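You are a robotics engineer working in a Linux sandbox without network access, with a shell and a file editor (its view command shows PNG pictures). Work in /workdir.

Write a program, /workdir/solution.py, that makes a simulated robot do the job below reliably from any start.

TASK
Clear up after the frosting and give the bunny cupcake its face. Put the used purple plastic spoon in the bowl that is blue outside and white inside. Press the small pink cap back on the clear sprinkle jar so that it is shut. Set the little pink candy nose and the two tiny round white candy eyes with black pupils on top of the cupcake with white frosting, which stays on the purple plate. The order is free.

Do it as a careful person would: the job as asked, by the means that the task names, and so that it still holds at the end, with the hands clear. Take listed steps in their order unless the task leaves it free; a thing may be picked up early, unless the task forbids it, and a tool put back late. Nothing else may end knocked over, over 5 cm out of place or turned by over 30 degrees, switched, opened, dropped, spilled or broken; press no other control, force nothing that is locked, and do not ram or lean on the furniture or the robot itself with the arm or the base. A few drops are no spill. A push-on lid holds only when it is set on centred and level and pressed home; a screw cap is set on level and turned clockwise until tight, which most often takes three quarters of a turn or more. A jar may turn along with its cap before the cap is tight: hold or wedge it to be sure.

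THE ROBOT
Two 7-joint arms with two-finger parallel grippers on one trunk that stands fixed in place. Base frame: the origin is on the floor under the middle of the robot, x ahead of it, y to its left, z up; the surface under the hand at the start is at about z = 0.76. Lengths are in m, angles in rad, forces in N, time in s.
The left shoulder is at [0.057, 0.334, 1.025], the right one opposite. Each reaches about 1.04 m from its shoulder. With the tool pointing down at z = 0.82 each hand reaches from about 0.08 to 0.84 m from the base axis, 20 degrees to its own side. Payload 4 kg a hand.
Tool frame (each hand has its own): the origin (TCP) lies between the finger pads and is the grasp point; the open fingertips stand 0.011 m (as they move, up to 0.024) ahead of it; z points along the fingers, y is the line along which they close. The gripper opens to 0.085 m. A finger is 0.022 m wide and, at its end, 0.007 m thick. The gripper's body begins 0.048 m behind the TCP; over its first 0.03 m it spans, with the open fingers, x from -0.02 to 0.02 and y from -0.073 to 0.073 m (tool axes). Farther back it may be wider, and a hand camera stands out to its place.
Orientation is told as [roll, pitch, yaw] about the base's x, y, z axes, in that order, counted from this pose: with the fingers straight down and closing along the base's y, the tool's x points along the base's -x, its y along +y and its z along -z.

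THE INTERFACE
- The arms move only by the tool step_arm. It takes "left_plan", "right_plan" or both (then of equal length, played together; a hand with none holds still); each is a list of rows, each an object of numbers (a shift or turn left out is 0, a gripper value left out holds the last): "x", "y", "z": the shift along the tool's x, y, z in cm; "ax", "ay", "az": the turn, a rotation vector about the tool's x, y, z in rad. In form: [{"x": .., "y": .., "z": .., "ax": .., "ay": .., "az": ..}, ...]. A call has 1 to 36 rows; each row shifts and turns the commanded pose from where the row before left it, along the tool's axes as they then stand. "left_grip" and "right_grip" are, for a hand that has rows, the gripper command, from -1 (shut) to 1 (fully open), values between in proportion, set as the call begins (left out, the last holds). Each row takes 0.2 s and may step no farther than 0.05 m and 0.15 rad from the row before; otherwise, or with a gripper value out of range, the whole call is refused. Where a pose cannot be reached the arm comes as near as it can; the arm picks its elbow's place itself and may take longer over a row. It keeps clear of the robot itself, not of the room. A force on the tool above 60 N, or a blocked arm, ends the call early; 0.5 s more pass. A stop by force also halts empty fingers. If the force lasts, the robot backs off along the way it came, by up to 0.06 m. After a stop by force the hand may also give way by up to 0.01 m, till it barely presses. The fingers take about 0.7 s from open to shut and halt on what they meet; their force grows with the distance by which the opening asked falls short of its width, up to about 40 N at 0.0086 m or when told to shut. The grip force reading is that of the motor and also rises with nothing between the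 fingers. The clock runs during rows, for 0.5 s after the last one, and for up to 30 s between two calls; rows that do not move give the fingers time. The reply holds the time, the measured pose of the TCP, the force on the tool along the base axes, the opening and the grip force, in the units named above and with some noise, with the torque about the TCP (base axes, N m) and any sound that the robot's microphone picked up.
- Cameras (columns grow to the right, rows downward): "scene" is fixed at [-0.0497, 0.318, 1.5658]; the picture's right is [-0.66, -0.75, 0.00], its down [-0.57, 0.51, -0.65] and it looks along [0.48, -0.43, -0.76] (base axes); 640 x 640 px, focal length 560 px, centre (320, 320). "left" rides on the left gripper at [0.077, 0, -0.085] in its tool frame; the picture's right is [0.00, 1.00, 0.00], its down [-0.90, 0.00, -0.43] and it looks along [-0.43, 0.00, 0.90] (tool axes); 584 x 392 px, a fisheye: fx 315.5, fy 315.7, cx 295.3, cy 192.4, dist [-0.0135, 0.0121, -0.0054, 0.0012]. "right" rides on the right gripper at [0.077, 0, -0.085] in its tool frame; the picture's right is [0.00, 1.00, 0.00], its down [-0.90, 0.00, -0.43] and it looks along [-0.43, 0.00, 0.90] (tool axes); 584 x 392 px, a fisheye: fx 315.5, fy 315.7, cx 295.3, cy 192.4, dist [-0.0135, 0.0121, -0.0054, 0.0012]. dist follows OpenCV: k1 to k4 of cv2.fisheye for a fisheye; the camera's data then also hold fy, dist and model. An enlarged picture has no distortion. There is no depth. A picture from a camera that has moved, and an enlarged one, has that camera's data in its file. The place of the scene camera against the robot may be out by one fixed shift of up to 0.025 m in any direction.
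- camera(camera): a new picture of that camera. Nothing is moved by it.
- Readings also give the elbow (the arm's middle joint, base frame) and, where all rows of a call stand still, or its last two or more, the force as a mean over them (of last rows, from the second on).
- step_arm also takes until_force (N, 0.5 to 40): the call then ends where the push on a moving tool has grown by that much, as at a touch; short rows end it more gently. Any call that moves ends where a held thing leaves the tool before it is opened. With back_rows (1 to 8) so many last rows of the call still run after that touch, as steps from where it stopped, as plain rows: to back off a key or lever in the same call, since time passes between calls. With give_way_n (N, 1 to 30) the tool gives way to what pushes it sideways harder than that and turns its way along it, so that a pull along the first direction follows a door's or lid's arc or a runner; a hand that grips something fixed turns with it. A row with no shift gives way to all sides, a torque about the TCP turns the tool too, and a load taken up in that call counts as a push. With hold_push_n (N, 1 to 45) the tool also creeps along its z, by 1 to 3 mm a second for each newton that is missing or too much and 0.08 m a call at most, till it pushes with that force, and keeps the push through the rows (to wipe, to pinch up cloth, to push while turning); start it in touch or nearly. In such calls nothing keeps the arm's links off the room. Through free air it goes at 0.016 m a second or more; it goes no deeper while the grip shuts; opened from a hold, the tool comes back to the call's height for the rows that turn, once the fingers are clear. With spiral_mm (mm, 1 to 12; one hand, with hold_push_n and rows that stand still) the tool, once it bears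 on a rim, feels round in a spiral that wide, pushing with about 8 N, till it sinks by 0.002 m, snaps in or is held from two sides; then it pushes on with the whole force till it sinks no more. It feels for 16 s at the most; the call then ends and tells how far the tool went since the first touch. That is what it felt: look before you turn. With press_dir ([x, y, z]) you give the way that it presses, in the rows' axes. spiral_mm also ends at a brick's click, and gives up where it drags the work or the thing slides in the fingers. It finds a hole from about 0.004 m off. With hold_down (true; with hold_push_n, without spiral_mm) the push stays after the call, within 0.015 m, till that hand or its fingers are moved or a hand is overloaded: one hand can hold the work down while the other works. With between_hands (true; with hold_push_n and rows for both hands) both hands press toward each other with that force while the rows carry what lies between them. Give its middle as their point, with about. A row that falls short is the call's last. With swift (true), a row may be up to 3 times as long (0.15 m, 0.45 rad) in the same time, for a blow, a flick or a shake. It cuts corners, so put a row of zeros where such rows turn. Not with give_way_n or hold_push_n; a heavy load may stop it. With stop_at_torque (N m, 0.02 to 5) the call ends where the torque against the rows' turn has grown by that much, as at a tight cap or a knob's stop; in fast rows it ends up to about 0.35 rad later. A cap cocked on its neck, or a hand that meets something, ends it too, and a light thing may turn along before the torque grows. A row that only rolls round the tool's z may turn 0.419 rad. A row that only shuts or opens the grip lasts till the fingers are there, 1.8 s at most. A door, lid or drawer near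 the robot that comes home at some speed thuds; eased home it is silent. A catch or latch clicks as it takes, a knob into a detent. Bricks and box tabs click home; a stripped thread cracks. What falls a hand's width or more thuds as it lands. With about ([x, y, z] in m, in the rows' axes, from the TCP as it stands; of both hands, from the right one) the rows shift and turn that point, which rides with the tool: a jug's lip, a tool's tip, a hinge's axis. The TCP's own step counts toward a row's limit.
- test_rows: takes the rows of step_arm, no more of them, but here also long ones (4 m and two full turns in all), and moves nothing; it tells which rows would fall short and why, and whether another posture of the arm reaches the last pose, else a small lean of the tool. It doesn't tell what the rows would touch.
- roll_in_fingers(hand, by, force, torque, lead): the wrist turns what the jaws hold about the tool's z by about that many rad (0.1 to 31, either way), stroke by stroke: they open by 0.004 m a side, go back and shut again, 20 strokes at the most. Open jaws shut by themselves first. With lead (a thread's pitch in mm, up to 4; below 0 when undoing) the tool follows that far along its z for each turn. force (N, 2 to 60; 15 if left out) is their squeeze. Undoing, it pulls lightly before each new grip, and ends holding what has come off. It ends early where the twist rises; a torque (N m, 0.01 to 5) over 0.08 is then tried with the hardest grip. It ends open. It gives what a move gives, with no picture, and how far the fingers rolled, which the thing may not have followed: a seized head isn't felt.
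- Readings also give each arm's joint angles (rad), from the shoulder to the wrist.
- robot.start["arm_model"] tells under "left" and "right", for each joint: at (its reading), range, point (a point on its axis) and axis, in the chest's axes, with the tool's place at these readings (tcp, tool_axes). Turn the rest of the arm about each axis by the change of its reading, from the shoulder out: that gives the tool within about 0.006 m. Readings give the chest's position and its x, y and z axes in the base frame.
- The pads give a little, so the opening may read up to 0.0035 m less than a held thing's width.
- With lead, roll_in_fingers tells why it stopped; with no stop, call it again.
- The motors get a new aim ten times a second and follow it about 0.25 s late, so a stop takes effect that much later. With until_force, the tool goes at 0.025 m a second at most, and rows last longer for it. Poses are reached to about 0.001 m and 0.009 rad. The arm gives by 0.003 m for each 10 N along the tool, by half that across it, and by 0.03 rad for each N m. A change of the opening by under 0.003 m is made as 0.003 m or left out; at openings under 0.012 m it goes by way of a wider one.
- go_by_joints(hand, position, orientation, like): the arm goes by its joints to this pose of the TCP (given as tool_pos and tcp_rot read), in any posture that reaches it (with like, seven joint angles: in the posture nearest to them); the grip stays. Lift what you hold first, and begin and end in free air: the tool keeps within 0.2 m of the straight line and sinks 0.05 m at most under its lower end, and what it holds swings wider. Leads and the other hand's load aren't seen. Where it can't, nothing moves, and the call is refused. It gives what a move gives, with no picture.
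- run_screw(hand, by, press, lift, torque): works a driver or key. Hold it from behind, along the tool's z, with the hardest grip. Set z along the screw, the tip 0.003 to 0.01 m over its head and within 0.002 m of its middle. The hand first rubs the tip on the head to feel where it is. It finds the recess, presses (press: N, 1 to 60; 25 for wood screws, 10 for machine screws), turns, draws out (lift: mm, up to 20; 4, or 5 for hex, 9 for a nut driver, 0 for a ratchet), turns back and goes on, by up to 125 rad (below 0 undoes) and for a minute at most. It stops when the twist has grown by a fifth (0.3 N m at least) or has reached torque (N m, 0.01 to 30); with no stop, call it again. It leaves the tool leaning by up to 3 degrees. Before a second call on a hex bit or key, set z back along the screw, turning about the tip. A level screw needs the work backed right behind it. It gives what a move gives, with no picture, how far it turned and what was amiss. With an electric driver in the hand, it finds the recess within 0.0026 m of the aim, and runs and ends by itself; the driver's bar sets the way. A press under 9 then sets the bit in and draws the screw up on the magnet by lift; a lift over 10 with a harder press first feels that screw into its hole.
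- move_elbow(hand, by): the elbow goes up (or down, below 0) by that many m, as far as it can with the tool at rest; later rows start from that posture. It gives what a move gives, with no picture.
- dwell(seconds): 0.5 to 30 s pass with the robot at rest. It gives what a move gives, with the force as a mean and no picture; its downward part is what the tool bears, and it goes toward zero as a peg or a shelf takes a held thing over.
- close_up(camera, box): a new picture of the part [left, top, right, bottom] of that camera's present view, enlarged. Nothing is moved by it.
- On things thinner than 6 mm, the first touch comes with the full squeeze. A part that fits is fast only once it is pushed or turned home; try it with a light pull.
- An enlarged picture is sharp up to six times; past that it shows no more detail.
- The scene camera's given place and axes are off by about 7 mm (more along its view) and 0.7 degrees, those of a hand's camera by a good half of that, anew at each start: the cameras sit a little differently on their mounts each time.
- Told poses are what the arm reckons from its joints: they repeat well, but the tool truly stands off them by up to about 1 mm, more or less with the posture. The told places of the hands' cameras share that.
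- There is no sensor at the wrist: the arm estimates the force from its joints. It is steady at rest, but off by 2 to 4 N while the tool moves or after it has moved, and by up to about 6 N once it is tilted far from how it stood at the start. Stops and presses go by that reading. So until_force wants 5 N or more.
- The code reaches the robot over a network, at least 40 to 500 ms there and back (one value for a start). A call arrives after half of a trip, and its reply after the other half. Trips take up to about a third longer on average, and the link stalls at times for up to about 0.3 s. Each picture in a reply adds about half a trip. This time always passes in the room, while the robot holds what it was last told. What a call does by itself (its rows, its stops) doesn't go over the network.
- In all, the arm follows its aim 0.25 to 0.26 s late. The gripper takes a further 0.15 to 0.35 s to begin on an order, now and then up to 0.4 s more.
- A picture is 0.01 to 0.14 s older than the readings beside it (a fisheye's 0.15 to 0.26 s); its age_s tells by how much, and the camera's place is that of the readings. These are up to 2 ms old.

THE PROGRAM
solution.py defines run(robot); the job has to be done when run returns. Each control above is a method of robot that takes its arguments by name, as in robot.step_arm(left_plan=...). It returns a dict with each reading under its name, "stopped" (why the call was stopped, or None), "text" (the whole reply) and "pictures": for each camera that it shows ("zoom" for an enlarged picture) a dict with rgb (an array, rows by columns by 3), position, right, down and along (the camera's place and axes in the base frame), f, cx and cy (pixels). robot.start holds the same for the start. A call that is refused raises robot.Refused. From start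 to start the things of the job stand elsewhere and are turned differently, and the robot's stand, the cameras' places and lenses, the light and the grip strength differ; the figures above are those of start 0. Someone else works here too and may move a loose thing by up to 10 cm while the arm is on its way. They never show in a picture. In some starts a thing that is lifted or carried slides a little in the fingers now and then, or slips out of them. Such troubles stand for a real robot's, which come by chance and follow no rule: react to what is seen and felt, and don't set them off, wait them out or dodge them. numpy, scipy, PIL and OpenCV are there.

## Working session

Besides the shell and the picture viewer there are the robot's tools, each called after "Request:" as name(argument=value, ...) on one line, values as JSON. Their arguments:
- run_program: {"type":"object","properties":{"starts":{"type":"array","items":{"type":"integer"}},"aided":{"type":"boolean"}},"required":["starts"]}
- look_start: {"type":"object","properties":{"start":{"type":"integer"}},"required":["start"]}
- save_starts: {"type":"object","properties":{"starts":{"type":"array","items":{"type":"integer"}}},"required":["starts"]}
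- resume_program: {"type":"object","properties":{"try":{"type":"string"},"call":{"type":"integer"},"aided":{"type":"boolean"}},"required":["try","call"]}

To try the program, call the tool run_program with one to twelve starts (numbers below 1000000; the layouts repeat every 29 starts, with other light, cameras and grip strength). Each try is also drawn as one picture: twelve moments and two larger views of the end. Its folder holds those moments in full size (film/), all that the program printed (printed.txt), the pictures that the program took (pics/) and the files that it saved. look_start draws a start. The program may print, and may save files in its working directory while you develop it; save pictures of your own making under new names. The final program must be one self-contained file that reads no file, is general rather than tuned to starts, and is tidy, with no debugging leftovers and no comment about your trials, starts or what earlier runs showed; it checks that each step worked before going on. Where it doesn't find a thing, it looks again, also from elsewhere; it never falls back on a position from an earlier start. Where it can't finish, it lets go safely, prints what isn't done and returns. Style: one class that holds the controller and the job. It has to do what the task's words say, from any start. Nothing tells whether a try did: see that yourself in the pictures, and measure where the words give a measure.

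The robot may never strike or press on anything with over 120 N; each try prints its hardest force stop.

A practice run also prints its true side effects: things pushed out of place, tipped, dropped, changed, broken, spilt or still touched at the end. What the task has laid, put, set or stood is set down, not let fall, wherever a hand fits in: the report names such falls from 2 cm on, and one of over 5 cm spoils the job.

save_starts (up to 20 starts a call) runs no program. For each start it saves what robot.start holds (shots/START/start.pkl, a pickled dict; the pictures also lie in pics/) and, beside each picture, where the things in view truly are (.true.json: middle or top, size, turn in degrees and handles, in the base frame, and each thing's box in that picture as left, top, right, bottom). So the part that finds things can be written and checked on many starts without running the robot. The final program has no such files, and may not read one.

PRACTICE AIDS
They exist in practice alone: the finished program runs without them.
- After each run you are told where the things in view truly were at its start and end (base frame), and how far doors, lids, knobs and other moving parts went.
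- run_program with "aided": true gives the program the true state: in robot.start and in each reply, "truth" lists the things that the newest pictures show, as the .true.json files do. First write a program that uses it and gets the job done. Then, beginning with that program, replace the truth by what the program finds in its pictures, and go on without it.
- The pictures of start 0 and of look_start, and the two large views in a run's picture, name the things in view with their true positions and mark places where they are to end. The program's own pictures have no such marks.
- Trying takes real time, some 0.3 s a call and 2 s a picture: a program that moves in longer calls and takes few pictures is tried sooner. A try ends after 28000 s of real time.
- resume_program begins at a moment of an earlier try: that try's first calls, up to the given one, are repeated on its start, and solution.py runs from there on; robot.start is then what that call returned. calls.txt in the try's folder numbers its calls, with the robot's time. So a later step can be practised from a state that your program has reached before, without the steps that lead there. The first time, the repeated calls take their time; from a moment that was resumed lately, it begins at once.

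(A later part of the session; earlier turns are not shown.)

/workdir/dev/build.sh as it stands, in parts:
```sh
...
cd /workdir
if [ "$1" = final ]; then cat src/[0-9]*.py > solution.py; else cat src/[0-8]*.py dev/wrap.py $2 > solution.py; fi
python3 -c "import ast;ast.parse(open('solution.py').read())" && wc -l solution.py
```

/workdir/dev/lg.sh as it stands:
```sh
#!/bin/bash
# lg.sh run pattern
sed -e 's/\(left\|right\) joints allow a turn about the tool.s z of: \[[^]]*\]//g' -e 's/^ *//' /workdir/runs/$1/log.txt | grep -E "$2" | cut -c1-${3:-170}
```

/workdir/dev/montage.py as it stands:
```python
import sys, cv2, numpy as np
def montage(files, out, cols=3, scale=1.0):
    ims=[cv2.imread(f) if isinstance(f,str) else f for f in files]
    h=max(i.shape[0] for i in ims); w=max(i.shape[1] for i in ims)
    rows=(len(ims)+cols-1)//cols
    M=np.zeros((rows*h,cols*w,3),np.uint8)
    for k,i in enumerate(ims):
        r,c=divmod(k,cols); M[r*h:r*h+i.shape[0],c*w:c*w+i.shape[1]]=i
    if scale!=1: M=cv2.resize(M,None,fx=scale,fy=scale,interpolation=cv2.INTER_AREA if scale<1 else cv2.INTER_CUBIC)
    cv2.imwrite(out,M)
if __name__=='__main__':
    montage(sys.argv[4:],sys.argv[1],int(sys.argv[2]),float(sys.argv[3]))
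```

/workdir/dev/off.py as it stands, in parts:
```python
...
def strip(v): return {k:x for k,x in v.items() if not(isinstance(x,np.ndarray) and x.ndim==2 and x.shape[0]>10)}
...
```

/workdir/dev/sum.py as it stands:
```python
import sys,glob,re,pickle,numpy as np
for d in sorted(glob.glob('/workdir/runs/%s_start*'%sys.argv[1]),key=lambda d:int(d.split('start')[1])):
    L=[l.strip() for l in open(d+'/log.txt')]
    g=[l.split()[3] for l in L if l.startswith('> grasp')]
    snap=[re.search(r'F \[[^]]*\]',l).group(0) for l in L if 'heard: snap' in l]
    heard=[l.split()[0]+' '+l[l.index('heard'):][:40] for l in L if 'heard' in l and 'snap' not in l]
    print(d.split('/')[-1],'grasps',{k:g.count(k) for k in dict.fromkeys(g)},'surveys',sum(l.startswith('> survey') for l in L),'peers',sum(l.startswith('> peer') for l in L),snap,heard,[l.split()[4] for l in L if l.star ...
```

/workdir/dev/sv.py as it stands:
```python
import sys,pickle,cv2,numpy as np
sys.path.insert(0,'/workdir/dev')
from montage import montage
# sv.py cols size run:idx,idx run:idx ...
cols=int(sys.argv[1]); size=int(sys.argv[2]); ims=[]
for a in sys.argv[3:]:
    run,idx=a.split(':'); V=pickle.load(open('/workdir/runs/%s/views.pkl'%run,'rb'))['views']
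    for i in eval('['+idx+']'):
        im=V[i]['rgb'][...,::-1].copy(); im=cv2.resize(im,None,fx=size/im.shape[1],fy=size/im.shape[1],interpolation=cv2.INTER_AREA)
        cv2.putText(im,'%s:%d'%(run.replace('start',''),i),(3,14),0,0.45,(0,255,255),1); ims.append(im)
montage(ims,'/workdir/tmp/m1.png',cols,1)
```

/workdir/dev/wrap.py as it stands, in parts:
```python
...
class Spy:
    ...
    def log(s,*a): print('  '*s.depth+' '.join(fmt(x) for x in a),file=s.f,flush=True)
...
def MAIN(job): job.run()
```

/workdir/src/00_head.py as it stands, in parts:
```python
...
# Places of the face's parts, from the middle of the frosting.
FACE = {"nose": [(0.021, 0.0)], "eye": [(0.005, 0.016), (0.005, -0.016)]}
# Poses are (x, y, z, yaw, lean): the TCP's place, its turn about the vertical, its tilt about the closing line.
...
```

Request:
run_program(starts=[30,4,36,39,40,41,45,46], aided=true)

```text
start 30: the program crashed; ended at 220 s after 132 calls; force stops 0; side effects: nose is still touched; picture: runs/016_start30/film.png
truly, at the start (base frame, m): plastic spoon middle [0.522, -0.38, 0.766], turned 8.0 degrees; cereal bowl middle [0.562, -0.25, 0.794], turned 90.0 degrees; sprinkle jar middle [0.408, 0.055, 0.812], turned -70.0 degrees; candy nose middle [0.593, 0.152, 0.762], turned 168.0 degrees; frosted cupcake middle [0.399, -0.081, 0.789]; candy eye middle [0.642, 0.044, 0.762], turned 102.0 degrees; golden syrup bottle flip lid middle [0.62, 0.4, 0.931], turned to -0.0 degrees (shut 0.0, open 150.0); jar cap middle [0.43, 0.14, 0.765], turned 90.0 degrees; golden syrup bottle middle [0.62, 0.4, 0.843], turned 110.0 degrees; plastic spoon middle [0.457, 0.375, 0.766], turned -174.0 degrees; sugar bunny ear middle [0.439, -0.139, 0.765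], turned 114.0 degrees; liquorice whisker middle [0.375, -0.143, 0.764], turned 150.0 degrees; plastic plate middle [0.397, -0.1, 0.77], turned 93.0 degrees; sugar bunny ear middle [0.451, -0.112, 0.765], turned 98.0 degrees; liquorice whisker middle [0.363, -0.118, 0.764], turned 120.0 degrees; ramekin middle [0.725, 0.345, 0.783], turned 90.0 degrees
truly, at the end (base frame, m): plastic spoon middle [0.522, -0.38, 0.766], turned 8.0 degrees; cereal bowl middle [0.562, -0.25, 0.794], turned 90.0 degrees; sprinkle jar middle [0.409, 0.054, 0.812], turned -70.0 degrees; candy nose middle [0.368, -0.053, 0.858], turned 166.0 degrees; frosted cupcake middle [0.399, -0.081, 0.789]; candy eye middle [0.642, 0.044, 0.762], turned 102.0 degrees; jar cap middle [0.409, 0.054, 0.862], turned 84.0 degrees; liquorice whisker middle [0.342, -0.094, 0.764], turned 90.0 degrees; plastic plate middle [0.397, -0.1, 0.77], turned 93.0 degrees; liquorice whisker middle [0.363, -0.118, 0.764], turned 120.0 degrees; liquorice whisker middle [0.375, -0.143, 0.764], turned 150.0 degrees; sugar bunny ear middle [0.451, -0.112, 0.765], turned 98.0 degrees; sugar bunny ear middle [0.439, -0.139, 0.765], turned 114.0 degrees; turntable platter middle [0.665, -0.53, 0.823], turned to 0.0 degrees (shut 0.0, open 360.0); sponge middle [0.782, -0.055, 0.776]; plastic plate middle [0.742, -0.24, 0.77], turned 86.0 degrees
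truly, parts that move: golden syrup bottle flip lid turns from 0 (shut) to 150 (open) degrees: -0 at the start, -0 to -0 on the way, -0 at the end; turntable platter turns from 0 (shut) to 360 (open) degrees: 0 at the start, 0 to 0 on the way, 0 at the end
At the cap: the cap did not snap home
At the cap: the cap was not found
At the cap: the cap was not found
At the nose: the nose has been moved
Traceback (most recent call last):
  File "solution.py", line 1178, in run
    try: MAIN(job)
         ~~~~^^^^^
  File "solution.py", line 1181, in MAIN
    def MAIN(job): job.run()
                   ~~~~~~~^^
  File "solution.py", line 1109, in run
    self.attempt(todo[0], steps[todo[0]][0])
    ~~~~~~~~~~~~^^^^^^^^^^^^^^^^^^^^^^^^^^^^
  File "solution.py", line 1094, in attempt
    step()
    ~~~~^^
  File "solution.py", line 1103, in <lambda>
    "nose": (lambda: self.add_candy("nose"), "the nose is not on the cupcake"),
                     ~~~~~~~~~~~~~~^^^^^^^^
  File "solution.py", line 1158, in f
    try: out=base(self,*a,**k)
             ~~~~^^^^^^^^^^^^^
  File "solution.py", line 1057, in add_candy
    pose = self.bring_over(hand, "cupcake", plan, 0.018)
  File "solution.py", line 1158, in f
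    try: out=base(self,*a,**k)
             ~~~~^^^^^^^^^^^^^
  File "solution.py", line 938, in bring_over
    pose = plan(place)
  File "solution.py", line 1046, in plan
    slot, stances = self.free_slot(cake, kind), self.stances(hand, cake, [self.load["home"][4]])
                    ~~~~~~~~~~~~~~^^^^^^^^^^^^
  File "solution.py", line 1038, in free_slot
    slots = cake + Rotation.from_rotvec(np.arctan2(nose[1], nose[0]) * UP).apply(FACE[kind])
                   ~~~~~~~~~~~~~~~~~~~~~~~~~~~~~~~~~~~~~~~~~~~~~~~~~~~~~~~~~~~~~^^^^^^^^^^^^
  File "scipy/spatial/transform/_rotation.pyx", line 2580, in scipy.spatial.transform._rotation.Rotation.apply
ValueError: Expected input of shape (3,) or (P, 3), got (1, 2).

start 4: the program crashed; ended at 144 s after 69 calls; force stops 0; side effects: nose is still touched; picture: runs/016_start4/film.png
truly, at the start (base frame, m): plastic spoon middle [0.353, -0.277, 0.766], turned -125.0 degrees; cereal bowl middle [0.544, -0.2, 0.794], turned 90.0 degrees; sprinkle jar middle [0.648, 0.265, 0.812], turned -85.0 degrees; candy nose middle [0.614, 0.208, 0.762], turned 2.0 degrees; frosted cupcake middle [0.381, -0.031, 0.789]; candy eye middle [0.576, 0.244, 0.762], turned -142.0 degrees; candy eye middle [0.657, 0.119, 0.762], turned -160.0 degrees; jar cap middle [0.38, 0.19, 0.765], turned 90.0 degrees; golden syrup bottle flip lid middle [0.57, 0.45, 0.931], turned to -0.0 degrees (shut 0.0, open 150.0); sugar bunny ear middle [0.421, -0.089, 0.765], turned 114.0 degrees; sugar bunny ear middle [0.433, -0.062, 0.765], turned 98.0 degrees; liquorice whisker middle [0.357, -0.093, 0.764], turned 150.0 degrees; plastic plate middle [0.379, -0.05, 0.77], turned 93.0 degrees; liquorice whisker middle [0.345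, -0.068, 0.764], turned 120.0 degrees; golden syrup bottle middle [0.57, 0.45, 0.843], turned 110.0 degrees; plastic spoon middle [0.439, 0.425, 0.766], turned -174.0 degrees
truly, at the end (base frame, m): plastic spoon middle [0.353, -0.277, 0.766], turned -125.0 degrees; cereal bowl middle [0.544, -0.2, 0.794], turned 90.0 degrees; sprinkle jar middle [0.65, 0.265, 0.812], turned -86.0 degrees; candy nose middle [0.393, 0.011, 0.848], turned 3.0 degrees; frosted cupcake middle [0.381, -0.031, 0.789]; candy eye middle [0.576, 0.244, 0.762], turned -142.0 degrees; candy eye middle [0.657, 0.119, 0.762], turned -160.0 degrees; plastic plate middle [0.379, -0.05, 0.77], turned 93.0 degrees; sugar bunny ear middle [0.433, -0.062, 0.765], turned 98.0 degrees; liquorice whisker middle [0.324, -0.044, 0.764], turned 90.0 degrees; liquorice whisker middle [0.345, -0.068, 0.764], turned 120.0 degrees; sugar bunny ear middle [0.421, -0.089, 0.765], turned 114.0 degrees; liquorice whisker middle [0.357, -0.093, 0.764], turned 150.0 degrees; turntable platter middle [0.615, -0.48, 0.823], turned to 0.0 degrees (shut 0.0, open 360.0); jar cap middle [0.65, 0.265, 0.861], turned 92.0 degrees; sponge middle [0.764, -0.005, 0.776]
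truly, parts that move: golden syrup bottle flip lid turns from 0 (shut) to 150 (open) degrees: -0 at the start, -0 to -0 on the way, -0 at the end; turntable platter turns from 0 (shut) to 360 (open) degrees: 0 at the start, 0 to 0 on the way, 0 at the end
Traceback (most recent call last):
  File "solution.py", line 1178, in run
    try: MAIN(job)
         ~~~~^^^^^
  File "solution.py", line 1181, in MAIN
    def MAIN(job): job.run()
                   ~~~~~~~^^
  File "solution.py", line 1109, in run
    self.attempt(todo[0], steps[todo[0]][0])
    ~~~~~~~~~~~~^^^^^^^^^^^^^^^^^^^^^^^^^^^^
  File "solution.py", line 1094, in attempt
    step()
    ~~~~^^
  File "solution.py", line 1103, in <lambda>
    "nose": (lambda: self.add_candy("nose"), "the nose is not on the cupcake"),
                     ~~~~~~~~~~~~~~^^^^^^^^
  File "solution.py", line 1158, in f
    try: out=base(self,*a,**k)
             ~~~~^^^^^^^^^^^^^
  File "solution.py", line 1057, in add_candy
    pose = self.bring_over(hand, "cupcake", plan, 0.018)
  File "solution.py", line 1158, in f
    try: out=base(self,*a,**k)
             ~~~~^^^^^^^^^^^^^
  File "solution.py", line 938, in bring_over
    pose = plan(place)
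  File "solution.py", line 1046, in plan
    slot, stances = self.free_slot(cake, kind), self.stances(hand, cake, [self.load["home"][4]])
                    ~~~~~~~~~~~~~~^^^^^^^^^^^^
  File "solution.py", line 1038, in free_slot
    slots = cake + Rotation.from_rotvec(np.arctan2(nose[1], nose[0]) * UP).apply(FACE[kind])
                   ~~~~~~~~~~~~~~~~~~~~~~~~~~~~~~~~~~~~~~~~~~~~~~~~~~~~~~~~~~~~~^^^^^^^^^^^^
  File "scipy/spatial/transform/_rotation.pyx", line 2580, in scipy.spatial.transform._rotation.Rotation.apply
ValueError: Expected input of shape (3,) or (P, 3), got (1, 2).

start 36: the program crashed; ended at 136 s after 66 calls; force stops 0; side effects: nose is still touched; picture: runs/016_start36/film.png
truly, at the start (base frame, m): plastic spoon middle [0.408, -0.302, 0.766], turned 22.0 degrees; cereal bowl middle [0.515, -0.124, 0.794], turned 90.0 degrees; sprinkle jar middle [0.726, 0.337, 0.812], turned 66.0 degrees; candy nose middle [0.53, 0.106, 0.762], turned 101.0 degrees; frosted cupcake middle [0.352, 0.045, 0.789]; candy eye middle [0.353, 0.228, 0.762], turned 113.0 degrees; golden syrup bottle flip lid middle [0.62, 0.5, 0.931], turned to -0.0 degrees (shut 0.0, open 150.0); golden syrup bottle middle [0.62, 0.5, 0.843], turned 110.0 degrees; plastic spoon middle [0.41, 0.501, 0.766], turned -174.0 degrees; jar cap middle [0.43, 0.24, 0.765], turned 90.0 degrees; sugar bunny ear middle [0.392, -0.013, 0.765], turned 114.0 degrees; sugar bunny ear middle [0.404, 0.014, 0.765], turned 98.0 degrees; liquorice whisker middle [0.328, -0.017, 0.764], turned 150.0 degrees; plastic plate middle [0.35, 0.026, 0.77], turned 93.0 degrees; liquorice whisker middle [0.316, 0.008, 0.764], turned 120.0 degrees; liquorice whisker middle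 [0.295, 0.032, 0.764], turned 90.0 degrees
truly, at the end (base frame, m): plastic spoon middle [0.408, -0.302, 0.766], turned 22.0 degrees; cereal bowl middle [0.515, -0.124, 0.794], turned 90.0 degrees; sprinkle jar middle [0.727, 0.337, 0.812], turned 66.0 degrees; candy nose middle [0.381, 0.079, 0.848], turned 101.0 degrees; frosted cupcake middle [0.352, 0.045, 0.789]; candy eye middle [0.353, 0.228, 0.762], turned 113.0 degrees; plastic plate middle [0.35, 0.026, 0.77], turned 93.0 degrees; sugar bunny ear middle [0.404, 0.014, 0.765], turned 98.0 degrees; sugar bunny ear middle [0.392, -0.013, 0.765], turned 114.0 degrees; liquorice whisker middle [0.316, 0.008, 0.764], turned 120.0 degrees; liquorice whisker middle [0.295, 0.032, 0.764], turned 90.0 degrees; liquorice whisker middle [0.328, -0.017, 0.764], turned 150.0 degrees; sponge middle [0.735, 0.071, 0.776]; turntable platter middle [0.665, -0.43, 0.823], turned to 0.0 degrees (shut 0.0, open 360.0); plastic plate middle [0.695, -0.114, 0.77], turned 86.0 degrees; sugar bunny ear middle [0.728, -0.072, 0.765], turned 130.0 degrees
truly, parts that move: golden syrup bottle flip lid turns from 0 (shut) to 150 (open) degrees: -0 at the start, -0 to -0 on the way, -0 at the end; turntable platter turns from 0 (shut) to 360 (open) degrees: 0 at the start, 0 to 0 on the way, 0 at the end
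Traceback (most recent call last):
  File "solution.py", line 1178, in run
    try: MAIN(job)
         ~~~~^^^^^
  File "solution.py", line 1181, in MAIN
    def MAIN(job): job.run()
                   ~~~~~~~^^
  File "solution.py", line 1109, in run
    self.attempt(todo[0], steps[todo[0]][0])
    ~~~~~~~~~~~~^^^^^^^^^^^^^^^^^^^^^^^^^^^^
  File "solution.py", line 1094, in attempt
    step()
    ~~~~^^
  File "solution.py", line 1103, in <lambda>
    "nose": (lambda: self.add_candy("nose"), "the nose is not on the cupcake"),
                     ~~~~~~~~~~~~~~^^^^^^^^
  File "solution.py", line 1158, in f
    try: out=base(self,*a,**k)
             ~~~~^^^^^^^^^^^^^
  File "solution.py", line 1057, in add_candy
    pose = self.bring_over(hand, "cupcake", plan, 0.018)
  File "solution.py", line 1158, in f
    try: out=base(self,*a,**k)
             ~~~~^^^^^^^^^^^^^
  File "solution.py", line 938, in bring_over
    pose = plan(place)
  File "solution.py", line 1046, in plan
    slot, stances = self.free_slot(cake, kind), self.stances(hand, cake, [self.load["home"][4]])
                    ~~~~~~~~~~~~~~^^^^^^^^^^^^
  File "solution.py", line 1038, in free_slot
    slots = cake + Rotation.from_rotvec(np.arctan2(nose[1], nose[0]) * UP).apply(FACE[kind])
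                   ~~~~~~~~~~~~~~~~~~~~~~~~~~~~~~~~~~~~~~~~~~~~~~~~~~~~~~~~~~~~~^^^^^^^^^^^^
  File "scipy/spatial/transform/_rotation.pyx", line 2580, in scipy.spatial.transform._rotation.Rotation.apply
ValueError: Expected input of shape (3,) or (P, 3), got (1, 2).

start 39: the program crashed; ended at 307 s after 167 calls; force stops 0; side effects: eye is still touched; picture: runs/016_start39/film.png
truly, at the start (base frame, m): plastic spoon middle [0.337, -0.48, 0.766], turned 8.0 degrees; cereal bowl middle [0.391, -0.308, 0.794], turned -71.0 degrees; sprinkle jar middle [0.615, 0.179, 0.812], turned -54.0 degrees; frosted cupcake middle [0.302, -0.042, 0.789]; jar cap middle [0.38, 0.24, 0.765], turned 90.0 degrees; sugar bunny ear middle [0.342, -0.1, 0.765], turned 114.0 degrees; sugar bunny ear middle [0.354, -0.073, 0.765], turned 98.0 degrees; golden syrup bottle flip lid middle [0.57, 0.5, 0.931], turned to -0.0 degrees (shut 0.0, open 150.0); liquorice whisker middle [0.278, -0.104, 0.764], turned 150.0 degrees; plastic plate middle [0.3, -0.061, 0.77], turned 93.0 degrees; plastic spoon middle [0.36, 0.414, 0.766], turned -174.0 degrees; liquorice whisker middle [0.266, -0.079, 0.764], turned 120.0 degrees; liquorice whisker middle [0.245, -0.055, 0.764], turned 90.0 degrees; plastic plate middle [0.645, -0.201, 0.77], turned 86.0 degrees; sugar bunny ear middle [0.648, -0.239, 0.765], turned -100.0 degrees; turntable platter middle [0.615, -0.43, 0.823], turned to 0.0 degrees (shut 0.0, open 360.0)
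truly, at the end (base frame, m): plastic spoon middle [0.337, -0.48, 0.766], turned 8.0 degrees; cereal bowl middle [0.391, -0.308, 0.794], turned -71.0 degrees; sprinkle jar middle [0.615, 0.179, 0.812], turned -54.0 degrees; candy nose middle [0.272, -0.058, 0.765], turned 56.0 degrees; frosted cupcake middle [0.302, -0.042, 0.789]; candy eye middle [0.702, 0.131, 0.762], turned 82.0 degrees; candy eye middle [0.304, 0.0, 0.858], turned -90.0 degrees; plastic plate middle [0.3, -0.061, 0.77], turned 93.0 degrees; liquorice whisker middle [0.245, -0.055, 0.764], turned 90.0 degrees; liquorice whisker middle [0.266, -0.079, 0.764], turned 120.0 degrees; sugar bunny ear middle [0.354, -0.073, 0.765], turned 98.0 degrees; liquorice whisker middle [0.278, -0.104, 0.764], turned 150.0 degrees; sugar bunny ear middle [0.342, -0.1, 0.765], turned 114.0 degrees; turntable platter middle [0.615, -0.43, 0.823], turned to 0.0 degrees (shut 0.0, open 360.0); cake turntable middle [0.615, -0.43, 0.786], turned 90.0 degrees; jar cap middle [0.666, 0.056, 0.765], turned -62.0 degrees
truly, parts that move: golden syrup bottle flip lid turns from 0 (shut) to 150 (open) degrees: -0 at the start, -0 to -0 on the way, -0 at the end; turntable platter turns from 0 (shut) to 360 (open) degrees: 0 at the start, 0 to 0 on the way, 0 at the end
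At the cap: the cap is not between the fingers
At the cap: the cap is not between the fingers
At the cap: the cap is not between the fingers
At the nose: stopped in row 25 (left hand): the held thing left the tool; the commanded pose is now the measured one
At the nose: the nose was not found
At the nose: the nose was not found
Traceback (most recent call last):
  File "solution.py", line 1178, in run
    try: MAIN(job)
         ~~~~^^^^^
  File "solution.py", line 1181, in MAIN
    def MAIN(job): job.run()
                   ~~~~~~~^^
  File "solution.py", line 1109, in run
    self.attempt(todo[0], steps[todo[0]][0])
    ~~~~~~~~~~~~^^^^^^^^^^^^^^^^^^^^^^^^^^^^
  File "solution.py", line 1094, in attempt
    step()
    ~~~~^^
  File "solution.py", line 1104, in <lambda>
    "eye": (lambda: self.add_candy("eye"), "an eye is not on the cupcake"),
                    ~~~~~~~~~~~~~~^^^^^^^
  File "solution.py", line 1158, in f
    try: out=base(self,*a,**k)
             ~~~~^^^^^^^^^^^^^
  File "solution.py", line 1057, in add_candy
    pose = self.bring_over(hand, "cupcake", plan, 0.018)
  File "solution.py", line 1158, in f
    try: out=base(self,*a,**k)
             ~~~~^^^^^^^^^^^^^
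  File "solution.py", line 938, in bring_over
    pose = plan(place)
  File "solution.py", line 1046, in plan
    slot, stances = self.free_slot(cake, kind), self.stances(hand, cake, [self.load["home"][4]])
                    ~~~~~~~~~~~~~~^^^^^^^^^^^^
  File "solution.py", line 1038, in free_slot
    slots = cake + Rotation.from_rotvec(np.arctan2(nose[1], nose[0]) * UP).apply(FACE[kind])
                   ~~~~~~~~~~~~~~~~~~~~~~~~~~~~~~~~~~~~~~~~~~~~~~~~~~~~~~~~~~~~~^^^^^^^^^^^^
  File "scipy/spatial/transform/_rotation.pyx", line 2580, in scipy.spatial.transform._rotation.Rotation.apply
ValueError: Expected input of shape (3,) or (P, 3), got (2, 2).

start 40: the program crashed; ended at 130 s after 68 calls; force stops 0; side effects: nose is still touched; picture: runs/016_start40/film.png
truly, at the start (base frame, m): plastic spoon middle [0.475, -0.588, 0.766], turned -163.0 degrees; cereal bowl middle [0.515, -0.329, 0.794], turned 90.0 degrees; sprinkle jar middle [0.544, 0.045, 0.812], turned -154.0 degrees; candy nose middle [0.63, -0.128, 0.762], turned 135.0 degrees; frosted cupcake middle [0.352, -0.16, 0.789]; candy eye middle [0.673, -0.011, 0.762], turned 47.0 degrees; turntable platter middle [0.665, -0.53, 0.823], turned to 0.0 degrees (shut 0.0, open 360.0); sugar bunny ear middle [0.392, -0.218, 0.765], turned 114.0 degrees; sugar bunny ear middle [0.404, -0.191, 0.765], turned 98.0 degrees; jar cap middle [0.43, 0.14, 0.765], turned 90.0 degrees; liquorice whisker middle [0.328, -0.222, 0.764], turned 150.0 degrees; cake turntable middle [0.665, -0.53, 0.786], turned 90.0 degrees; sugar bunny ear middle [0.698, -0.357, 0.765], turned -100.0 degrees; plastic plate middle [0.695, -0.319, 0.77], turned 86.0 degrees; plastic plate middle [0.35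, -0.179, 0.77], turned 93.0 degrees; liquorice whisker middle [0.316, -0.197, 0.764], turned 120.0 degrees
truly, at the end (base frame, m): plastic spoon middle [0.475, -0.588, 0.766], turned -163.0 degrees; cereal bowl middle [0.515, -0.329, 0.794], turned 90.0 degrees; sprinkle jar middle [0.545, 0.045, 0.812], turned -153.0 degrees; candy nose middle [0.309, -0.163, 0.847], turned 136.0 degrees; frosted cupcake middle [0.352, -0.16, 0.789]; candy eye middle [0.673, -0.011, 0.762], turned 47.0 degrees; candy eye middle [0.538, -0.128, 0.762], turned 83.0 degrees; liquorice whisker middle [0.296, -0.173, 0.764], turned 90.0 degrees; liquorice whisker middle [0.316, -0.197, 0.764], turned 120.0 degrees; plastic plate middle [0.35, -0.179, 0.77], turned 93.0 degrees; liquorice whisker middle [0.328, -0.222, 0.764], turned 150.0 degrees; sugar bunny ear middle [0.404, -0.191, 0.765], turned 98.0 degrees; sugar bunny ear middle [0.392, -0.218, 0.765], turned 114.0 degrees; golden syrup bottle flip lid middle [0.62, 0.4, 0.931], turned to -0.0 degrees (shut 0.0, open 150.0); jar cap middle [0.545, 0.045, 0.861], turned 93.0 degrees; cooling rack middle [0.5, 0.59, 0.769], turned -180.0 degrees
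truly, parts that move: turntable platter turns from 0 (shut) to 360 (open) degrees: 0 at the start, 0 to 0 on the way, 0 at the end; golden syrup bottle flip lid turns from 0 (shut) to 150 (open) degrees: -0 at the start, -0 to -0 on the way, -0 at the end
Traceback (most recent call last):
  File "solution.py", line 1178, in run
    try: MAIN(job)
         ~~~~^^^^^
  File "solution.py", line 1181, in MAIN
    def MAIN(job): job.run()
                   ~~~~~~~^^
  File "solution.py", line 1109, in run
    self.attempt(todo[0], steps[todo[0]][0])
    ~~~~~~~~~~~~^^^^^^^^^^^^^^^^^^^^^^^^^^^^
  File "solution.py", line 1094, in attempt
    step()
    ~~~~^^
  File "solution.py", line 1103, in <lambda>
    "nose": (lambda: self.add_candy("nose"), "the nose is not on the cupcake"),
                     ~~~~~~~~~~~~~~^^^^^^^^
  File "solution.py", line 1158, in f
    try: out=base(self,*a,**k)
             ~~~~^^^^^^^^^^^^^
  File "solution.py", line 1057, in add_candy
    pose = self.bring_over(hand, "cupcake", plan, 0.018)
  File "solution.py", line 1158, in f
    try: out=base(self,*a,**k)
             ~~~~^^^^^^^^^^^^^
  File "solution.py", line 938, in bring_over
    pose = plan(place)
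  File "solution.py", line 1046, in plan
    slot, stances = self.free_slot(cake, kind), self.stances(hand, cake, [self.load["home"][4]])
                    ~~~~~~~~~~~~~~^^^^^^^^^^^^
  File "solution.py", line 1038, in free_slot
    slots = cake + Rotation.from_rotvec(np.arctan2(nose[1], nose[0]) * UP).apply(FACE[kind])
                   ~~~~~~~~~~~~~~~~~~~~~~~~~~~~~~~~~~~~~~~~~~~~~~~~~~~~~~~~~~~~~^^^^^^^^^^^^
  File "scipy/spatial/transform/_rotation.pyx", line 2580, in scipy.spatial.transform._rotation.Rotation.apply
ValueError: Expected input of shape (3,) or (P, 3), got (1, 2).

start 41: the program crashed; ended at 162 s after 70 calls; force stops 0; side effects: nose is still touched; picture: runs/016_start41/film.png
truly, at the start (base frame, m): plastic spoon middle [0.437, -0.433, 0.766], turned -29.0 degrees; cereal bowl middle [0.381, -0.28, 0.794], turned -179.0 degrees; sprinkle jar middle [0.766, 0.168, 0.812], turned -121.0 degrees; candy nose middle [0.562, -0.085, 0.762], turned 59.0 degrees; frosted cupcake middle [0.352, -0.075, 0.789]; candy eye middle [0.483, 0.031, 0.762], turned 174.0 degrees; sugar bunny ear middle [0.392, -0.133, 0.765], turned 114.0 degrees; sugar bunny ear middle [0.404, -0.106, 0.765], turned 98.0 degrees; liquorice whisker middle [0.328, -0.137, 0.764], turned 150.0 degrees; plastic plate middle [0.35, -0.094, 0.77], turned 93.0 degrees; turntable platter middle [0.665, -0.48, 0.823], turned to 0.0 degrees (shut 0.0, open 360.0); liquorice whisker middle [0.316, -0.112, 0.764], turned 120.0 degrees; jar cap middle [0.43, 0.19, 0.765], turned 90.0 degrees; plastic plate middle [0.695, -0.234, 0.77], turned 86.0 degrees; sugar bunny ear middle [0.698, -0.272, 0.765], turned -100.0 degrees; liquorice whisker middle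 [0.295, -0.088, 0.764], turned 90.0 degrees
truly, at the end (base frame, m): plastic spoon middle [0.437, -0.433, 0.766], turned -29.0 degrees; cereal bowl middle [0.381, -0.28, 0.794], turned -179.0 degrees; sprinkle jar middle [0.766, 0.168, 0.812], turned -120.0 degrees; candy nose middle [0.31, -0.078, 0.849], turned 59.0 degrees; frosted cupcake middle [0.352, -0.075, 0.789]; candy eye middle [0.477, -0.196, 0.762], turned 143.0 degrees; candy eye middle [0.483, 0.031, 0.762], turned 174.0 degrees; liquorice whisker middle [0.295, -0.088, 0.764], turned 90.0 degrees; liquorice whisker middle [0.316, -0.112, 0.764], turned 120.0 degrees; plastic plate middle [0.35, -0.094, 0.77], turned 93.0 degrees; liquorice whisker middle [0.328, -0.137, 0.764], turned 150.0 degrees; sugar bunny ear middle [0.404, -0.106, 0.765], turned 98.0 degrees; sugar bunny ear middle [0.392, -0.133, 0.765], turned 114.0 degrees; plain cupcake in a blue case middle [0.39, 0.605, 0.801]; plastic spoon middle [0.41, 0.381, 0.766], turned -174.0 degrees; golden syrup bottle middle [0.62, 0.45, 0.843], turned 110.0 degrees
truly, parts that move: turntable platter turns from 0 (shut) to 360 (open) degrees: 0 at the start, 0 to 0 on the way, 0 at the end; golden syrup bottle flip lid turns from 0 (shut) to 150 (open) degrees: -0 at the start, -0 to -0 on the way, -0 at the end
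Traceback (most recent call last):
  File "solution.py", line 1178, in run
    try: MAIN(job)
         ~~~~^^^^^
  File "solution.py", line 1181, in MAIN
    def MAIN(job): job.run()
                   ~~~~~~~^^
  File "solution.py", line 1109, in run
    self.attempt(todo[0], steps[todo[0]][0])
    ~~~~~~~~~~~~^^^^^^^^^^^^^^^^^^^^^^^^^^^^
  File "solution.py", line 1094, in attempt
    step()
    ~~~~^^
  File "solution.py", line 1103, in <lambda>
    "nose": (lambda: self.add_candy("nose"), "the nose is not on the cupcake"),
                     ~~~~~~~~~~~~~~^^^^^^^^
  File "solution.py", line 1158, in f
    try: out=base(self,*a,**k)
             ~~~~^^^^^^^^^^^^^
  File "solution.py", line 1057, in add_candy
    pose = self.bring_over(hand, "cupcake", plan, 0.018)
  File "solution.py", line 1158, in f
    try: out=base(self,*a,**k)
             ~~~~^^^^^^^^^^^^^
  File "solution.py", line 938, in bring_over
    pose = plan(place)
  File "solution.py", line 1046, in plan
    slot, stances = self.free_slot(cake, kind), self.stances(hand, cake, [self.load["home"][4]])
                    ~~~~~~~~~~~~~~^^^^^^^^^^^^
  File "solution.py", line 1038, in free_slot
    slots = cake + Rotation.from_rotvec(np.arctan2(nose[1], nose[0]) * UP).apply(FACE[kind])
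                   ~~~~~~~~~~~~~~~~~~~~~~~~~~~~~~~~~~~~~~~~~~~~~~~~~~~~~~~~~~~~~^^^^^^^^^^^^
  File "scipy/spatial/transform/_rotation.pyx", line 2580, in scipy.spatial.transform._rotation.Rotation.apply
ValueError: Expected input of shape (3,) or (P, 3), got (1, 2).

start 45: the program crashed; ended at 119 s after 68 calls; force stops 0; side effects: nose is still touched; picture: runs/016_start45/film.png
truly, at the start (base frame, m): plastic spoon middle [0.336, -0.234, 0.766], turned -114.0 degrees; cereal bowl middle [0.592, -0.2, 0.794], turned 90.0 degrees; sprinkle jar middle [0.736, 0.17, 0.812], turned 46.0 degrees; candy nose middle [0.596, 0.145, 0.762], turned -97.0 degrees; frosted cupcake middle [0.429, -0.031, 0.789]; candy eye middle [0.722, 0.071, 0.762], turned 130.0 degrees; candy eye middle [0.701, 0.239, 0.762], turned -119.0 degrees; golden syrup bottle flip lid middle [0.62, 0.45, 0.931], turned to -0.0 degrees (shut 0.0, open 150.0); jar cap middle [0.43, 0.19, 0.765], turned 90.0 degrees; golden syrup bottle middle [0.62, 0.45, 0.843], turned 110.0 degrees; plastic spoon middle [0.487, 0.425, 0.766], turned -174.0 degrees; liquorice whisker middle [0.405, -0.093, 0.764], turned 150.0 degrees; sugar bunny ear middle [0.469, -0.089, 0.765], turned 114.0 degrees; liquorice whisker middle [0.393, -0.068, 0.764], turned 120.0 degrees; plastic plate middle [0.427, -0.05, 0.77], turned 93.0 degrees; sugar bunny ear middle [0.481, -0.062, 0.765], turned 98.0 degrees
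truly, at the end (base frame, m): plastic spoon middle [0.336, -0.234, 0.766], turned -114.0 degrees; cereal bowl middle [0.592, -0.2, 0.794], turned 90.0 degrees; sprinkle jar middle [0.738, 0.17, 0.812], turned 47.0 degrees; candy nose middle [0.424, 0.011, 0.848], turned -97.0 degrees; frosted cupcake middle [0.429, -0.031, 0.789]; candy eye middle [0.722, 0.071, 0.762], turned 130.0 degrees; candy eye middle [0.701, 0.239, 0.762], turned -119.0 degrees; plastic plate middle [0.427, -0.05, 0.77], turned 93.0 degrees; liquorice whisker middle [0.372, -0.044, 0.764], turned 90.0 degrees; liquorice whisker middle [0.393, -0.068, 0.764], turned 120.0 degrees; sugar bunny ear middle [0.481, -0.062, 0.765], turned 98.0 degrees; liquorice whisker middle [0.405, -0.093, 0.764], turned 150.0 degrees; sugar bunny ear middle [0.469, -0.089, 0.765], turned 114.0 degrees; jar cap middle [0.738, 0.17, 0.861], turned 111.0 degrees; turntable platter middle [0.665, -0.48, 0.823], turned to 0.0 degrees (shut 0.0, open 360.0); sponge middle [0.812, -0.005, 0.776]
truly, parts that move: golden syrup bottle flip lid turns from 0 (shut) to 150 (open) degrees: -0 at the start, -0 to -0 on the way, -0 at the end; turntable platter turns from 0 (shut) to 360 (open) degrees: 0 at the start, 0 to 0 on the way, 0 at the end
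Traceback (most recent call last):
  File "solution.py", line 1178, in run
    try: MAIN(job)
         ~~~~^^^^^
  File "solution.py", line 1181, in MAIN
    def MAIN(job): job.run()
                   ~~~~~~~^^
  File "solution.py", line 1109, in run
    self.attempt(todo[0], steps[todo[0]][0])
    ~~~~~~~~~~~~^^^^^^^^^^^^^^^^^^^^^^^^^^^^
  File "solution.py", line 1094, in attempt
    step()
    ~~~~^^
  File "solution.py", line 1103, in <lambda>
    "nose": (lambda: self.add_candy("nose"), "the nose is not on the cupcake"),
                     ~~~~~~~~~~~~~~^^^^^^^^
  File "solution.py", line 1158, in f
    try: out=base(self,*a,**k)
             ~~~~^^^^^^^^^^^^^
  File "solution.py", line 1057, in add_candy
    pose = self.bring_over(hand, "cupcake", plan, 0.018)
  File "solution.py", line 1158, in f
    try: out=base(self,*a,**k)
             ~~~~^^^^^^^^^^^^^
  File "solution.py", line 938, in bring_over
    pose = plan(place)
  File "solution.py", line 1046, in plan
    slot, stances = self.free_slot(cake, kind), self.stances(hand, cake, [self.load["home"][4]])
                    ~~~~~~~~~~~~~~^^^^^^^^^^^^
  File "solution.py", line 1038, in free_slot
    slots = cake + Rotation.from_rotvec(np.arctan2(nose[1], nose[0]) * UP).apply(FACE[kind])
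                   ~~~~~~~~~~~~~~~~~~~~~~~~~~~~~~~~~~~~~~~~~~~~~~~~~~~~~~~~~~~~~^^^^^^^^^^^^
  File "scipy/spatial/transform/_rotation.pyx", line 2580, in scipy.spatial.transform._rotation.Rotation.apply
ValueError: Expected input of shape (3,) or (P, 3), got (1, 2).

start 46: the program crashed; ended at 123 s after 71 calls; force stops 0; side effects: nose is still touched; picture: runs/016_start46/film.png
truly, at the start (base frame, m): plastic spoon middle [0.463, -0.346, 0.766], turned -103.0 degrees; cereal bowl middle [0.597, -0.2, 0.794], turned 90.0 degrees; sprinkle jar middle [0.584, 0.215, 0.812], turned -30.0 degrees; candy nose middle [0.613, 0.141, 0.762], turned 43.0 degrees; frosted cupcake middle [0.434, -0.031, 0.789]; candy eye middle [0.724, 0.139, 0.762], turned -69.0 degrees; candy eye middle [0.665, 0.233, 0.762], turned 130.0 degrees; golden syrup bottle flip lid middle [0.67, 0.45, 0.931], turned to -0.0 degrees (shut 0.0, open 150.0); jar cap middle [0.48, 0.19, 0.765], turned 90.0 degrees; plastic spoon middle [0.492, 0.425, 0.766], turned -174.0 degrees; golden syrup bottle middle [0.67, 0.45, 0.843], turned 110.0 degrees; liquorice whisker middle [0.41, -0.093, 0.764], turned 150.0 degrees; sugar bunny ear middle [0.474, -0.089, 0.765], turned 114.0 degrees; liquorice whisker middle [0.398, -0.068, 0.764], turned 120.0 degrees; plastic plate middle [0.432, -0.05, 0.77], turned 93.0 degrees; sugar bunny ear middle [0.486, -0.062, 0.765], turned 98.0 degrees
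truly, at the end (base frame, m): plastic spoon middle [0.463, -0.346, 0.766], turned -103.0 degrees; cereal bowl middle [0.597, -0.2, 0.794], turned 90.0 degrees; sprinkle jar middle [0.585, 0.214, 0.812], turned -30.0 degrees; candy nose middle [0.401, -0.002, 0.848], turned 43.0 degrees; frosted cupcake middle [0.434, -0.031, 0.789]; candy eye middle [0.724, 0.139, 0.762], turned -69.0 degrees; candy eye middle [0.665, 0.233, 0.762], turned 130.0 degrees; liquorice whisker middle [0.377, -0.044, 0.764], turned 90.0 degrees; plastic plate middle [0.432, -0.05, 0.77], turned 93.0 degrees; liquorice whisker middle [0.398, -0.068, 0.764], turned 120.0 degrees; liquorice whisker middle [0.41, -0.093, 0.764], turned 150.0 degrees; sugar bunny ear middle [0.486, -0.062, 0.765], turned 98.0 degrees; sugar bunny ear middle [0.474, -0.089, 0.765], turned 114.0 degrees; jar cap middle [0.585, 0.214, 0.861], turned 93.0 degrees; turntable platter middle [0.715, -0.48, 0.823], turned to 0.0 degrees (shut 0.0, open 360.0); sponge middle [0.817, -0.005, 0.776]
truly, parts that move: golden syrup bottle flip lid turns from 0 (shut) to 150 (open) degrees: -0 at the start, -0 to -0 on the way, -0 at the end; turntable platter turns from 0 (shut) to 360 (open) degrees: 0 at the start, 0 to 0 on the way, 0 at the end
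Traceback (most recent call last):
  File "solution.py", line 1178, in run
    try: MAIN(job)
         ~~~~^^^^^
  File "solution.py", line 1181, in MAIN
    def MAIN(job): job.run()
                   ~~~~~~~^^
  File "solution.py", line 1109, in run
    self.attempt(todo[0], steps[todo[0]][0])
    ~~~~~~~~~~~~^^^^^^^^^^^^^^^^^^^^^^^^^^^^
  File "solution.py", line 1094, in attempt
    step()
    ~~~~^^
  File "solution.py", line 1103, in <lambda>
    "nose": (lambda: self.add_candy("nose"), "the nose is not on the cupcake"),
                     ~~~~~~~~~~~~~~^^^^^^^^
  File "solution.py", line 1158, in f
    try: out=base(self,*a,**k)
             ~~~~^^^^^^^^^^^^^
  File "solution.py", line 1057, in add_candy
    pose = self.bring_over(hand, "cupcake", plan, 0.018)
  File "solution.py", line 1158, in f
    try: out=base(self,*a,**k)
             ~~~~^^^^^^^^^^^^^
  File "solution.py", line 938, in bring_over
    pose = plan(place)
  File "solution.py", line 1046, in plan
    slot, stances = self.free_slot(cake, kind), self.stances(hand, cake, [self.load["home"][4]])
                    ~~~~~~~~~~~~~~^^^^^^^^^^^^
  File "solution.py", line 1038, in free_slot
    slots = cake + Rotation.from_rotvec(np.arctan2(nose[1], nose[0]) * UP).apply(FACE[kind])
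                   ~~~~~~~~~~~~~~~~~~~~~~~~~~~~~~~~~~~~~~~~~~~~~~~~~~~~~~~~~~~~~^^^^^^^^^^^^
  File "scipy/spatial/transform/_rotation.pyx", line 2580, in scipy.spatial.transform._rotation.Rotation.apply
ValueError: Expected input of shape (3,) or (P, 3), got (1, 2).
```

```bash
cd /workdir; python3 - <<'EOF'
def sub(f,a,b,n=1):
    s=open(f).read(); assert s.count(a)>=1,(f,a); open(f,'w').write(s.replace(a,b) if n==0 else s.replace(a,b,n))
sub('src/00_head.py','FACE = {"nose": [(0.021, 0.0)], "eye": [(0.005, 0.016), (0.005, -0.016)]}','FACE = {"nose": [(0.021, 0.0, 0.0)], "eye": [(0.005, 0.016, 0.0), (0.005, -0.016, 0.0)]}')
sub('dev/wrap.py','''    try: MAIN(job)
''','''    try: MAIN(job)
    except Exception: print('CRASH',traceback.format_exc().strip().split('\\n')[-1]); job.robot.log(traceback.format_exc())
''')
EOF
python3 dev/sum.py 016 | cut -c1-150; f() { sed -e 's/; the commanded.*//' -e 's/stopped in row//' -e 's/cpu[0-9.]*//' -e 's/(left hand): the//' -e 's/force on the tool changed.*/touch/' | cut -c1-120; }; dev/lg.sh 016_start30 '.' 170 | awk '/> centre_cap/{p=1} p{print} /> find cap/{if(p) exit}' | grep -v "> measure\|> check_load\|> best\|> lose" | f | awk '!/ n5 /||NR%2'; echo; dev/lg.sh 016_start39 '.' 170 | grep -A3 "> grasp left cap" | grep -v "^--" | head -4 | f;  dev/lg.sh 016_start39 '.' 170 | grep  -B3 "not between" | grep "^#" | f
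```

```text
016_start4 grasps {'cap': 1, 'nose': 1} surveys 1 peers 4 ['F [-3.6, -0.3, 21.4]'] [] []
016_start30 grasps {'cap': 1, 'nose': 1} surveys 3 peers 10 [] [] []
016_start36 grasps {'cap': 1, 'nose': 1} surveys 1 peers 4 ['F [-4.2, 0.6, 17.6]'] [] []
016_start39 grasps {'cap': 3, 'nose': 1, 'eye': 2} surveys 3 peers 17 [] ['#94 heard: thud stopped in row 25 (left hand'] []
016_start40 grasps {'cap': 1, 'nose': 1} surveys 1 peers 4 ['F [-5.9, 2.6, 20.6]'] [] []
016_start41 grasps {'cap': 1, 'nose': 1} surveys 1 peers 4 ['F [-3.0, 2.8, 16.3]'] [] []
016_start45 grasps {'cap': 1, 'nose': 1} surveys 1 peers 4 ['F [-3.6, 2.2, 16.0]'] [] []
016_start46 grasps {'cap': 1, 'nose': 1} surveys 1 peers 4 ['F [-5.5, 2.7, 25.6]'] [] []
> centre_cap left 0.0060
#39 VIEW 18
< measure_jar [0.4069 0.0553 0.8640] ERR[jar] mm [-1.1  0.3] z 0.812 tilt 0 fit 0.8746 
< measure_cap ([0.4077 0.0552 0.8852], 0.0000) ERR[cap] mm [-1.3  0.2] z 0.886 tilt 0 fit 0.7552 
#40 l t68.5 n6 [0.4074 0.0568 0.8906] F [-0.6, -2.0, 3.3] w 0.0536 g20.7
> centre_cap left 0.0030
#41 VIEW 19
< measure_jar [0.4071 0.0555 0.8640] ERR[jar] mm [-0.9  0.5] z 0.812 tilt 0 fit 0.8781 
< measure_cap ([0.4073 0.0556 0.8751], 0.0000) ERR[cap] mm [-0.7  0.6] z 0.875 tilt 0 fit 0.7910 
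#42 l t70.1 n4 [0.4074 0.0567 0.8875] F [-0.4, -1.7, 3.0] w 0.0536 g20.1
#43 l t72.1 n16 [0.4076 0.0566 0.8842] F [-0.3, -0.5, 3.7] w 0.0536 g19.9  7  touch
#44 l t75.1 n12 [0.4083 0.0566 0.8787] F [-1.2, 0.6, 14.5] w 0.0540 g20.8
> let_go left 0.0680 0.0250
#45 l t77.3 n4 [0.4082 0.0567 0.8786] F [-0.8, -1.3, 2.6] w 0.0676 g0.0
#46 l t79.0 n6 [0.4071 0.0568 0.8972] F [0.1, -1.0, -0.1] w 0.0676 g0.0
> press_cap left
#47 l t80.4 n4 [0.4078 0.0560 0.9023] F [1.4, -0.1, 0.4] w 0.0204 g0.0
#48 l t82.6 n20 [0.4076 0.0557 0.8988] F [0.6, -1.1, 2.9] w 0.0204 g0.1  8  touch
#49 l t84.1 n5 [0.4075 0.0549 0.8981] F [-0.3, -1.5, 7.3] w 0.0204 g1.3
#51 l t87.2 n5 [0.4077 0.0548 0.8976] F [-2.6, 0.2, 19.3] w 0.0208 g1.9
#53 l t90.3 n5 [0.4073 0.0514 0.8967] F [-5.6, -2.0, 26.8] w 0.0225 g4.4
#55 l t94.8 n5 [0.4118 0.0538 0.8913] F [-0.2, 1.4, 30.1] w 0.0235 g9.0
#57 l t98.4 n5 [0.4127 0.0528 0.8907] F [-1.6, 1.7, 39.6] w 0.0260 g13.2
#59 l t102.6 n4 [0.4137 0.0508 0.8903] F [-3.6, 3.0, 48.9] w 0.0269 g18.9
#60 l t104.6 n7 [0.4089 0.0548 0.8940] F [0.4, -2.1, -0.4] w 0.0260 g0.0
!! RuntimeError the cap did not snap home
> recover
> let_go left 0.0340 0.0110
#61 l t106.3 n4 [0.4089 0.0548 0.8939] F [0.3, -2.0, -0.4] w 0.0340 g0.1
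#62 l t107.9 n5 [0.4092 0.0557 0.9050] F [-0.7, -2.2, 0.0] w 0.0340 g0.0
> shut_jar
> find jar
> peer left jar [0.4071 0.0555 0.8640] 1.2000
#63 l t111.9 n17 [0.4212 0.0573 0.9553] F [-0.7, -2.3, 1.1] w 0.0853 g0.0
#64 VIEW 20
#65 VIEW 21
< measure_jar [0.4085 0.0537 0.8640] ERR[jar] mm [-0.5 -0.3] z 0.812 tilt 0 fit 0.9709 
< measure [0.4085 0.0537 0.8640] ERR[jar] mm [-0.5 -0.3] z 0.812 tilt 0 
< best_pose [0.4085 0.0537 0.9030 3.2682 0.0000] 
#66 VIEW 22
< measure_cap (None, 0)  fit 0.5460 
> find cap left

> grasp left cap [0.3794 0.2402 0.7775 2.2695 0.0000] 0.0500
#32 l t58.9 n4 [0.3796 0.2401 0.7934] F [-0.1, 0.8, 1.1] w 0.0684 g0.0
#33 l t60.5 n5 [0.3792 0.2401 0.7852] F [0.3, -0.2, 0.1] w 0.0684 g0.0
#34 l t62.9 n14 [0.3788 0.2400 0.7768] F [0.2, 0.1, 0.0] w 0.0684 g0.0  9  touch
#62 l t107.5 n6 [0.6654 0.0590 0.7949] F [0.3, -0.8, -0.3] w 0.0520 g16.6
#79 l t135.2 n6 [0.6651 0.0587 0.7948] F [-0.7, 1.1, -1.7] w 0.0520 g17.5
```

```bash
cd /workdir; f() { sed -e 's/; the commanded.*//' -e 's/stopped in row//' -e 's/cpu[0-9.]*//' -e 's/(left hand): the//' -e 's/force on the tool changed.*/touch/' | cut -c1-120; }; dev/lg.sh 016_start39 '.' 170 | awk '/> grasp left cap/{p=1} p{print} /> find cap/{if(p) exit}' | grep -v "> measure\|> check_load\|> best\|VIEW" | f | sed -n '5,24p'; dev/lg.sh 016_start39 '.' 170 | grep -B4 -A16 "heard: thud" | grep -v "> measure\|> check_load\|> best\|> cand" | f | head -20; python3 dev/sv.py 3 330 016_start30:19,21,22 016_start39:16,17,18; ls runs/016_start30/film
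```

```text
#35 l t63.7 n1 [0.3796 0.2405 0.7809] F [-0.3, -0.7, -0.9] w 0.0684 g0.0
#36 l t65.4 n4 [0.3796 0.2403 0.7809] F [-0.2, -0.7, -0.7] w 0.0528 g17.9
#37 l t67.2 n6 [0.3790 0.2399 0.7949] F [-0.2, -0.1, -0.4] w 0.0528 g17.7
< measure_cap ([0.3779 0.2396 0.7790], 0.0000) ERR[cap] mm [-2.1 -0.4] z 0.779 tilt 0 fit 0.6794 
> set_cap left
< best_pose [0.6154 0.1795 0.9019 2.2783 0.0000] 
#39 l t72.7 n23 [0.6150 0.1796 0.9024] F [1.0, -0.8, 0.8] w 0.0520 g16.6
> centre_cap left 0.0060
< measure_jar [0.6140 0.1783 0.8640] ERR[jar] mm [-1.  -0.7] z 0.812 tilt 0 fit 0.8751 
> lose
!! RuntimeError the cap is not between the fingers
!! RuntimeError the cap is not between the fingers
!! RuntimeError the cap is not between the fingers
!! RuntimeError the cap is not between the fingers
> recover
> shut_jar
> find jar
> peer left jar [0.6140 0.1783 0.8640] 1.2000
#41 l t76.9 n17 [0.6287 0.1839 0.9548] F [-0.1, -0.6, 0.2] w 0.0853 g0.1
< measure_jar [0.6149 0.1777 0.8640] ERR[jar] mm [-0.1 -1.3] z 0.812 tilt 0 fit 0.8646 
> bring_over left cupcake 0.0180
> find cupcake left
> peer left cupcake [0.3038 -0.0435 0.8020] 1.2000
#94 l t168.4 n26 [0.2587 -0.0479 0.8711] F [-0.4, 0.4, -0.1] w 0.0047 g0.1 heard: thud  25  held thing left the tool
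> lose
!! RuntimeError  25  held thing left the tool
!! RuntimeError  25  held thing left the tool
!! RuntimeError  25  held thing left the tool
!! RuntimeError  25  held thing left the tool
> recover
> let_go left 0.0127 0.0339
#95 l t169.9 n4 [0.2586 -0.0481 0.8711] F [-0.6, 0.1, 0.1] w 0.0127 g0.0
#96 l t171.9 n7 [0.2585 -0.0478 0.9049] F [-1.1, -0.3, -0.7] w 0.0127 g0.1
> add_candy nose
> read_face right nose
> find cupcake right
> peer right cupcake [0.3038 -0.0435 0.8020] 0.0000
#97 l t177.7 n26 [0.3595 0.4800 1.0407] F [0.4, 0.7, 0.5] w 0.0127 g0.1
#98 r t183.1 n24 [0.2586 -0.0428 0.8693] F [-1.5, -0.2, 2.4] w 0.0853 g0.1
#99 VIEW 38
00_0s.png
01_25s.png
02_39s.png
03_58s.png
04_72s.png
05_89s.png
06_101s.png
07_124s.png
08_140s.png
09_173s.png
10_196s.png
11_220s.png
```

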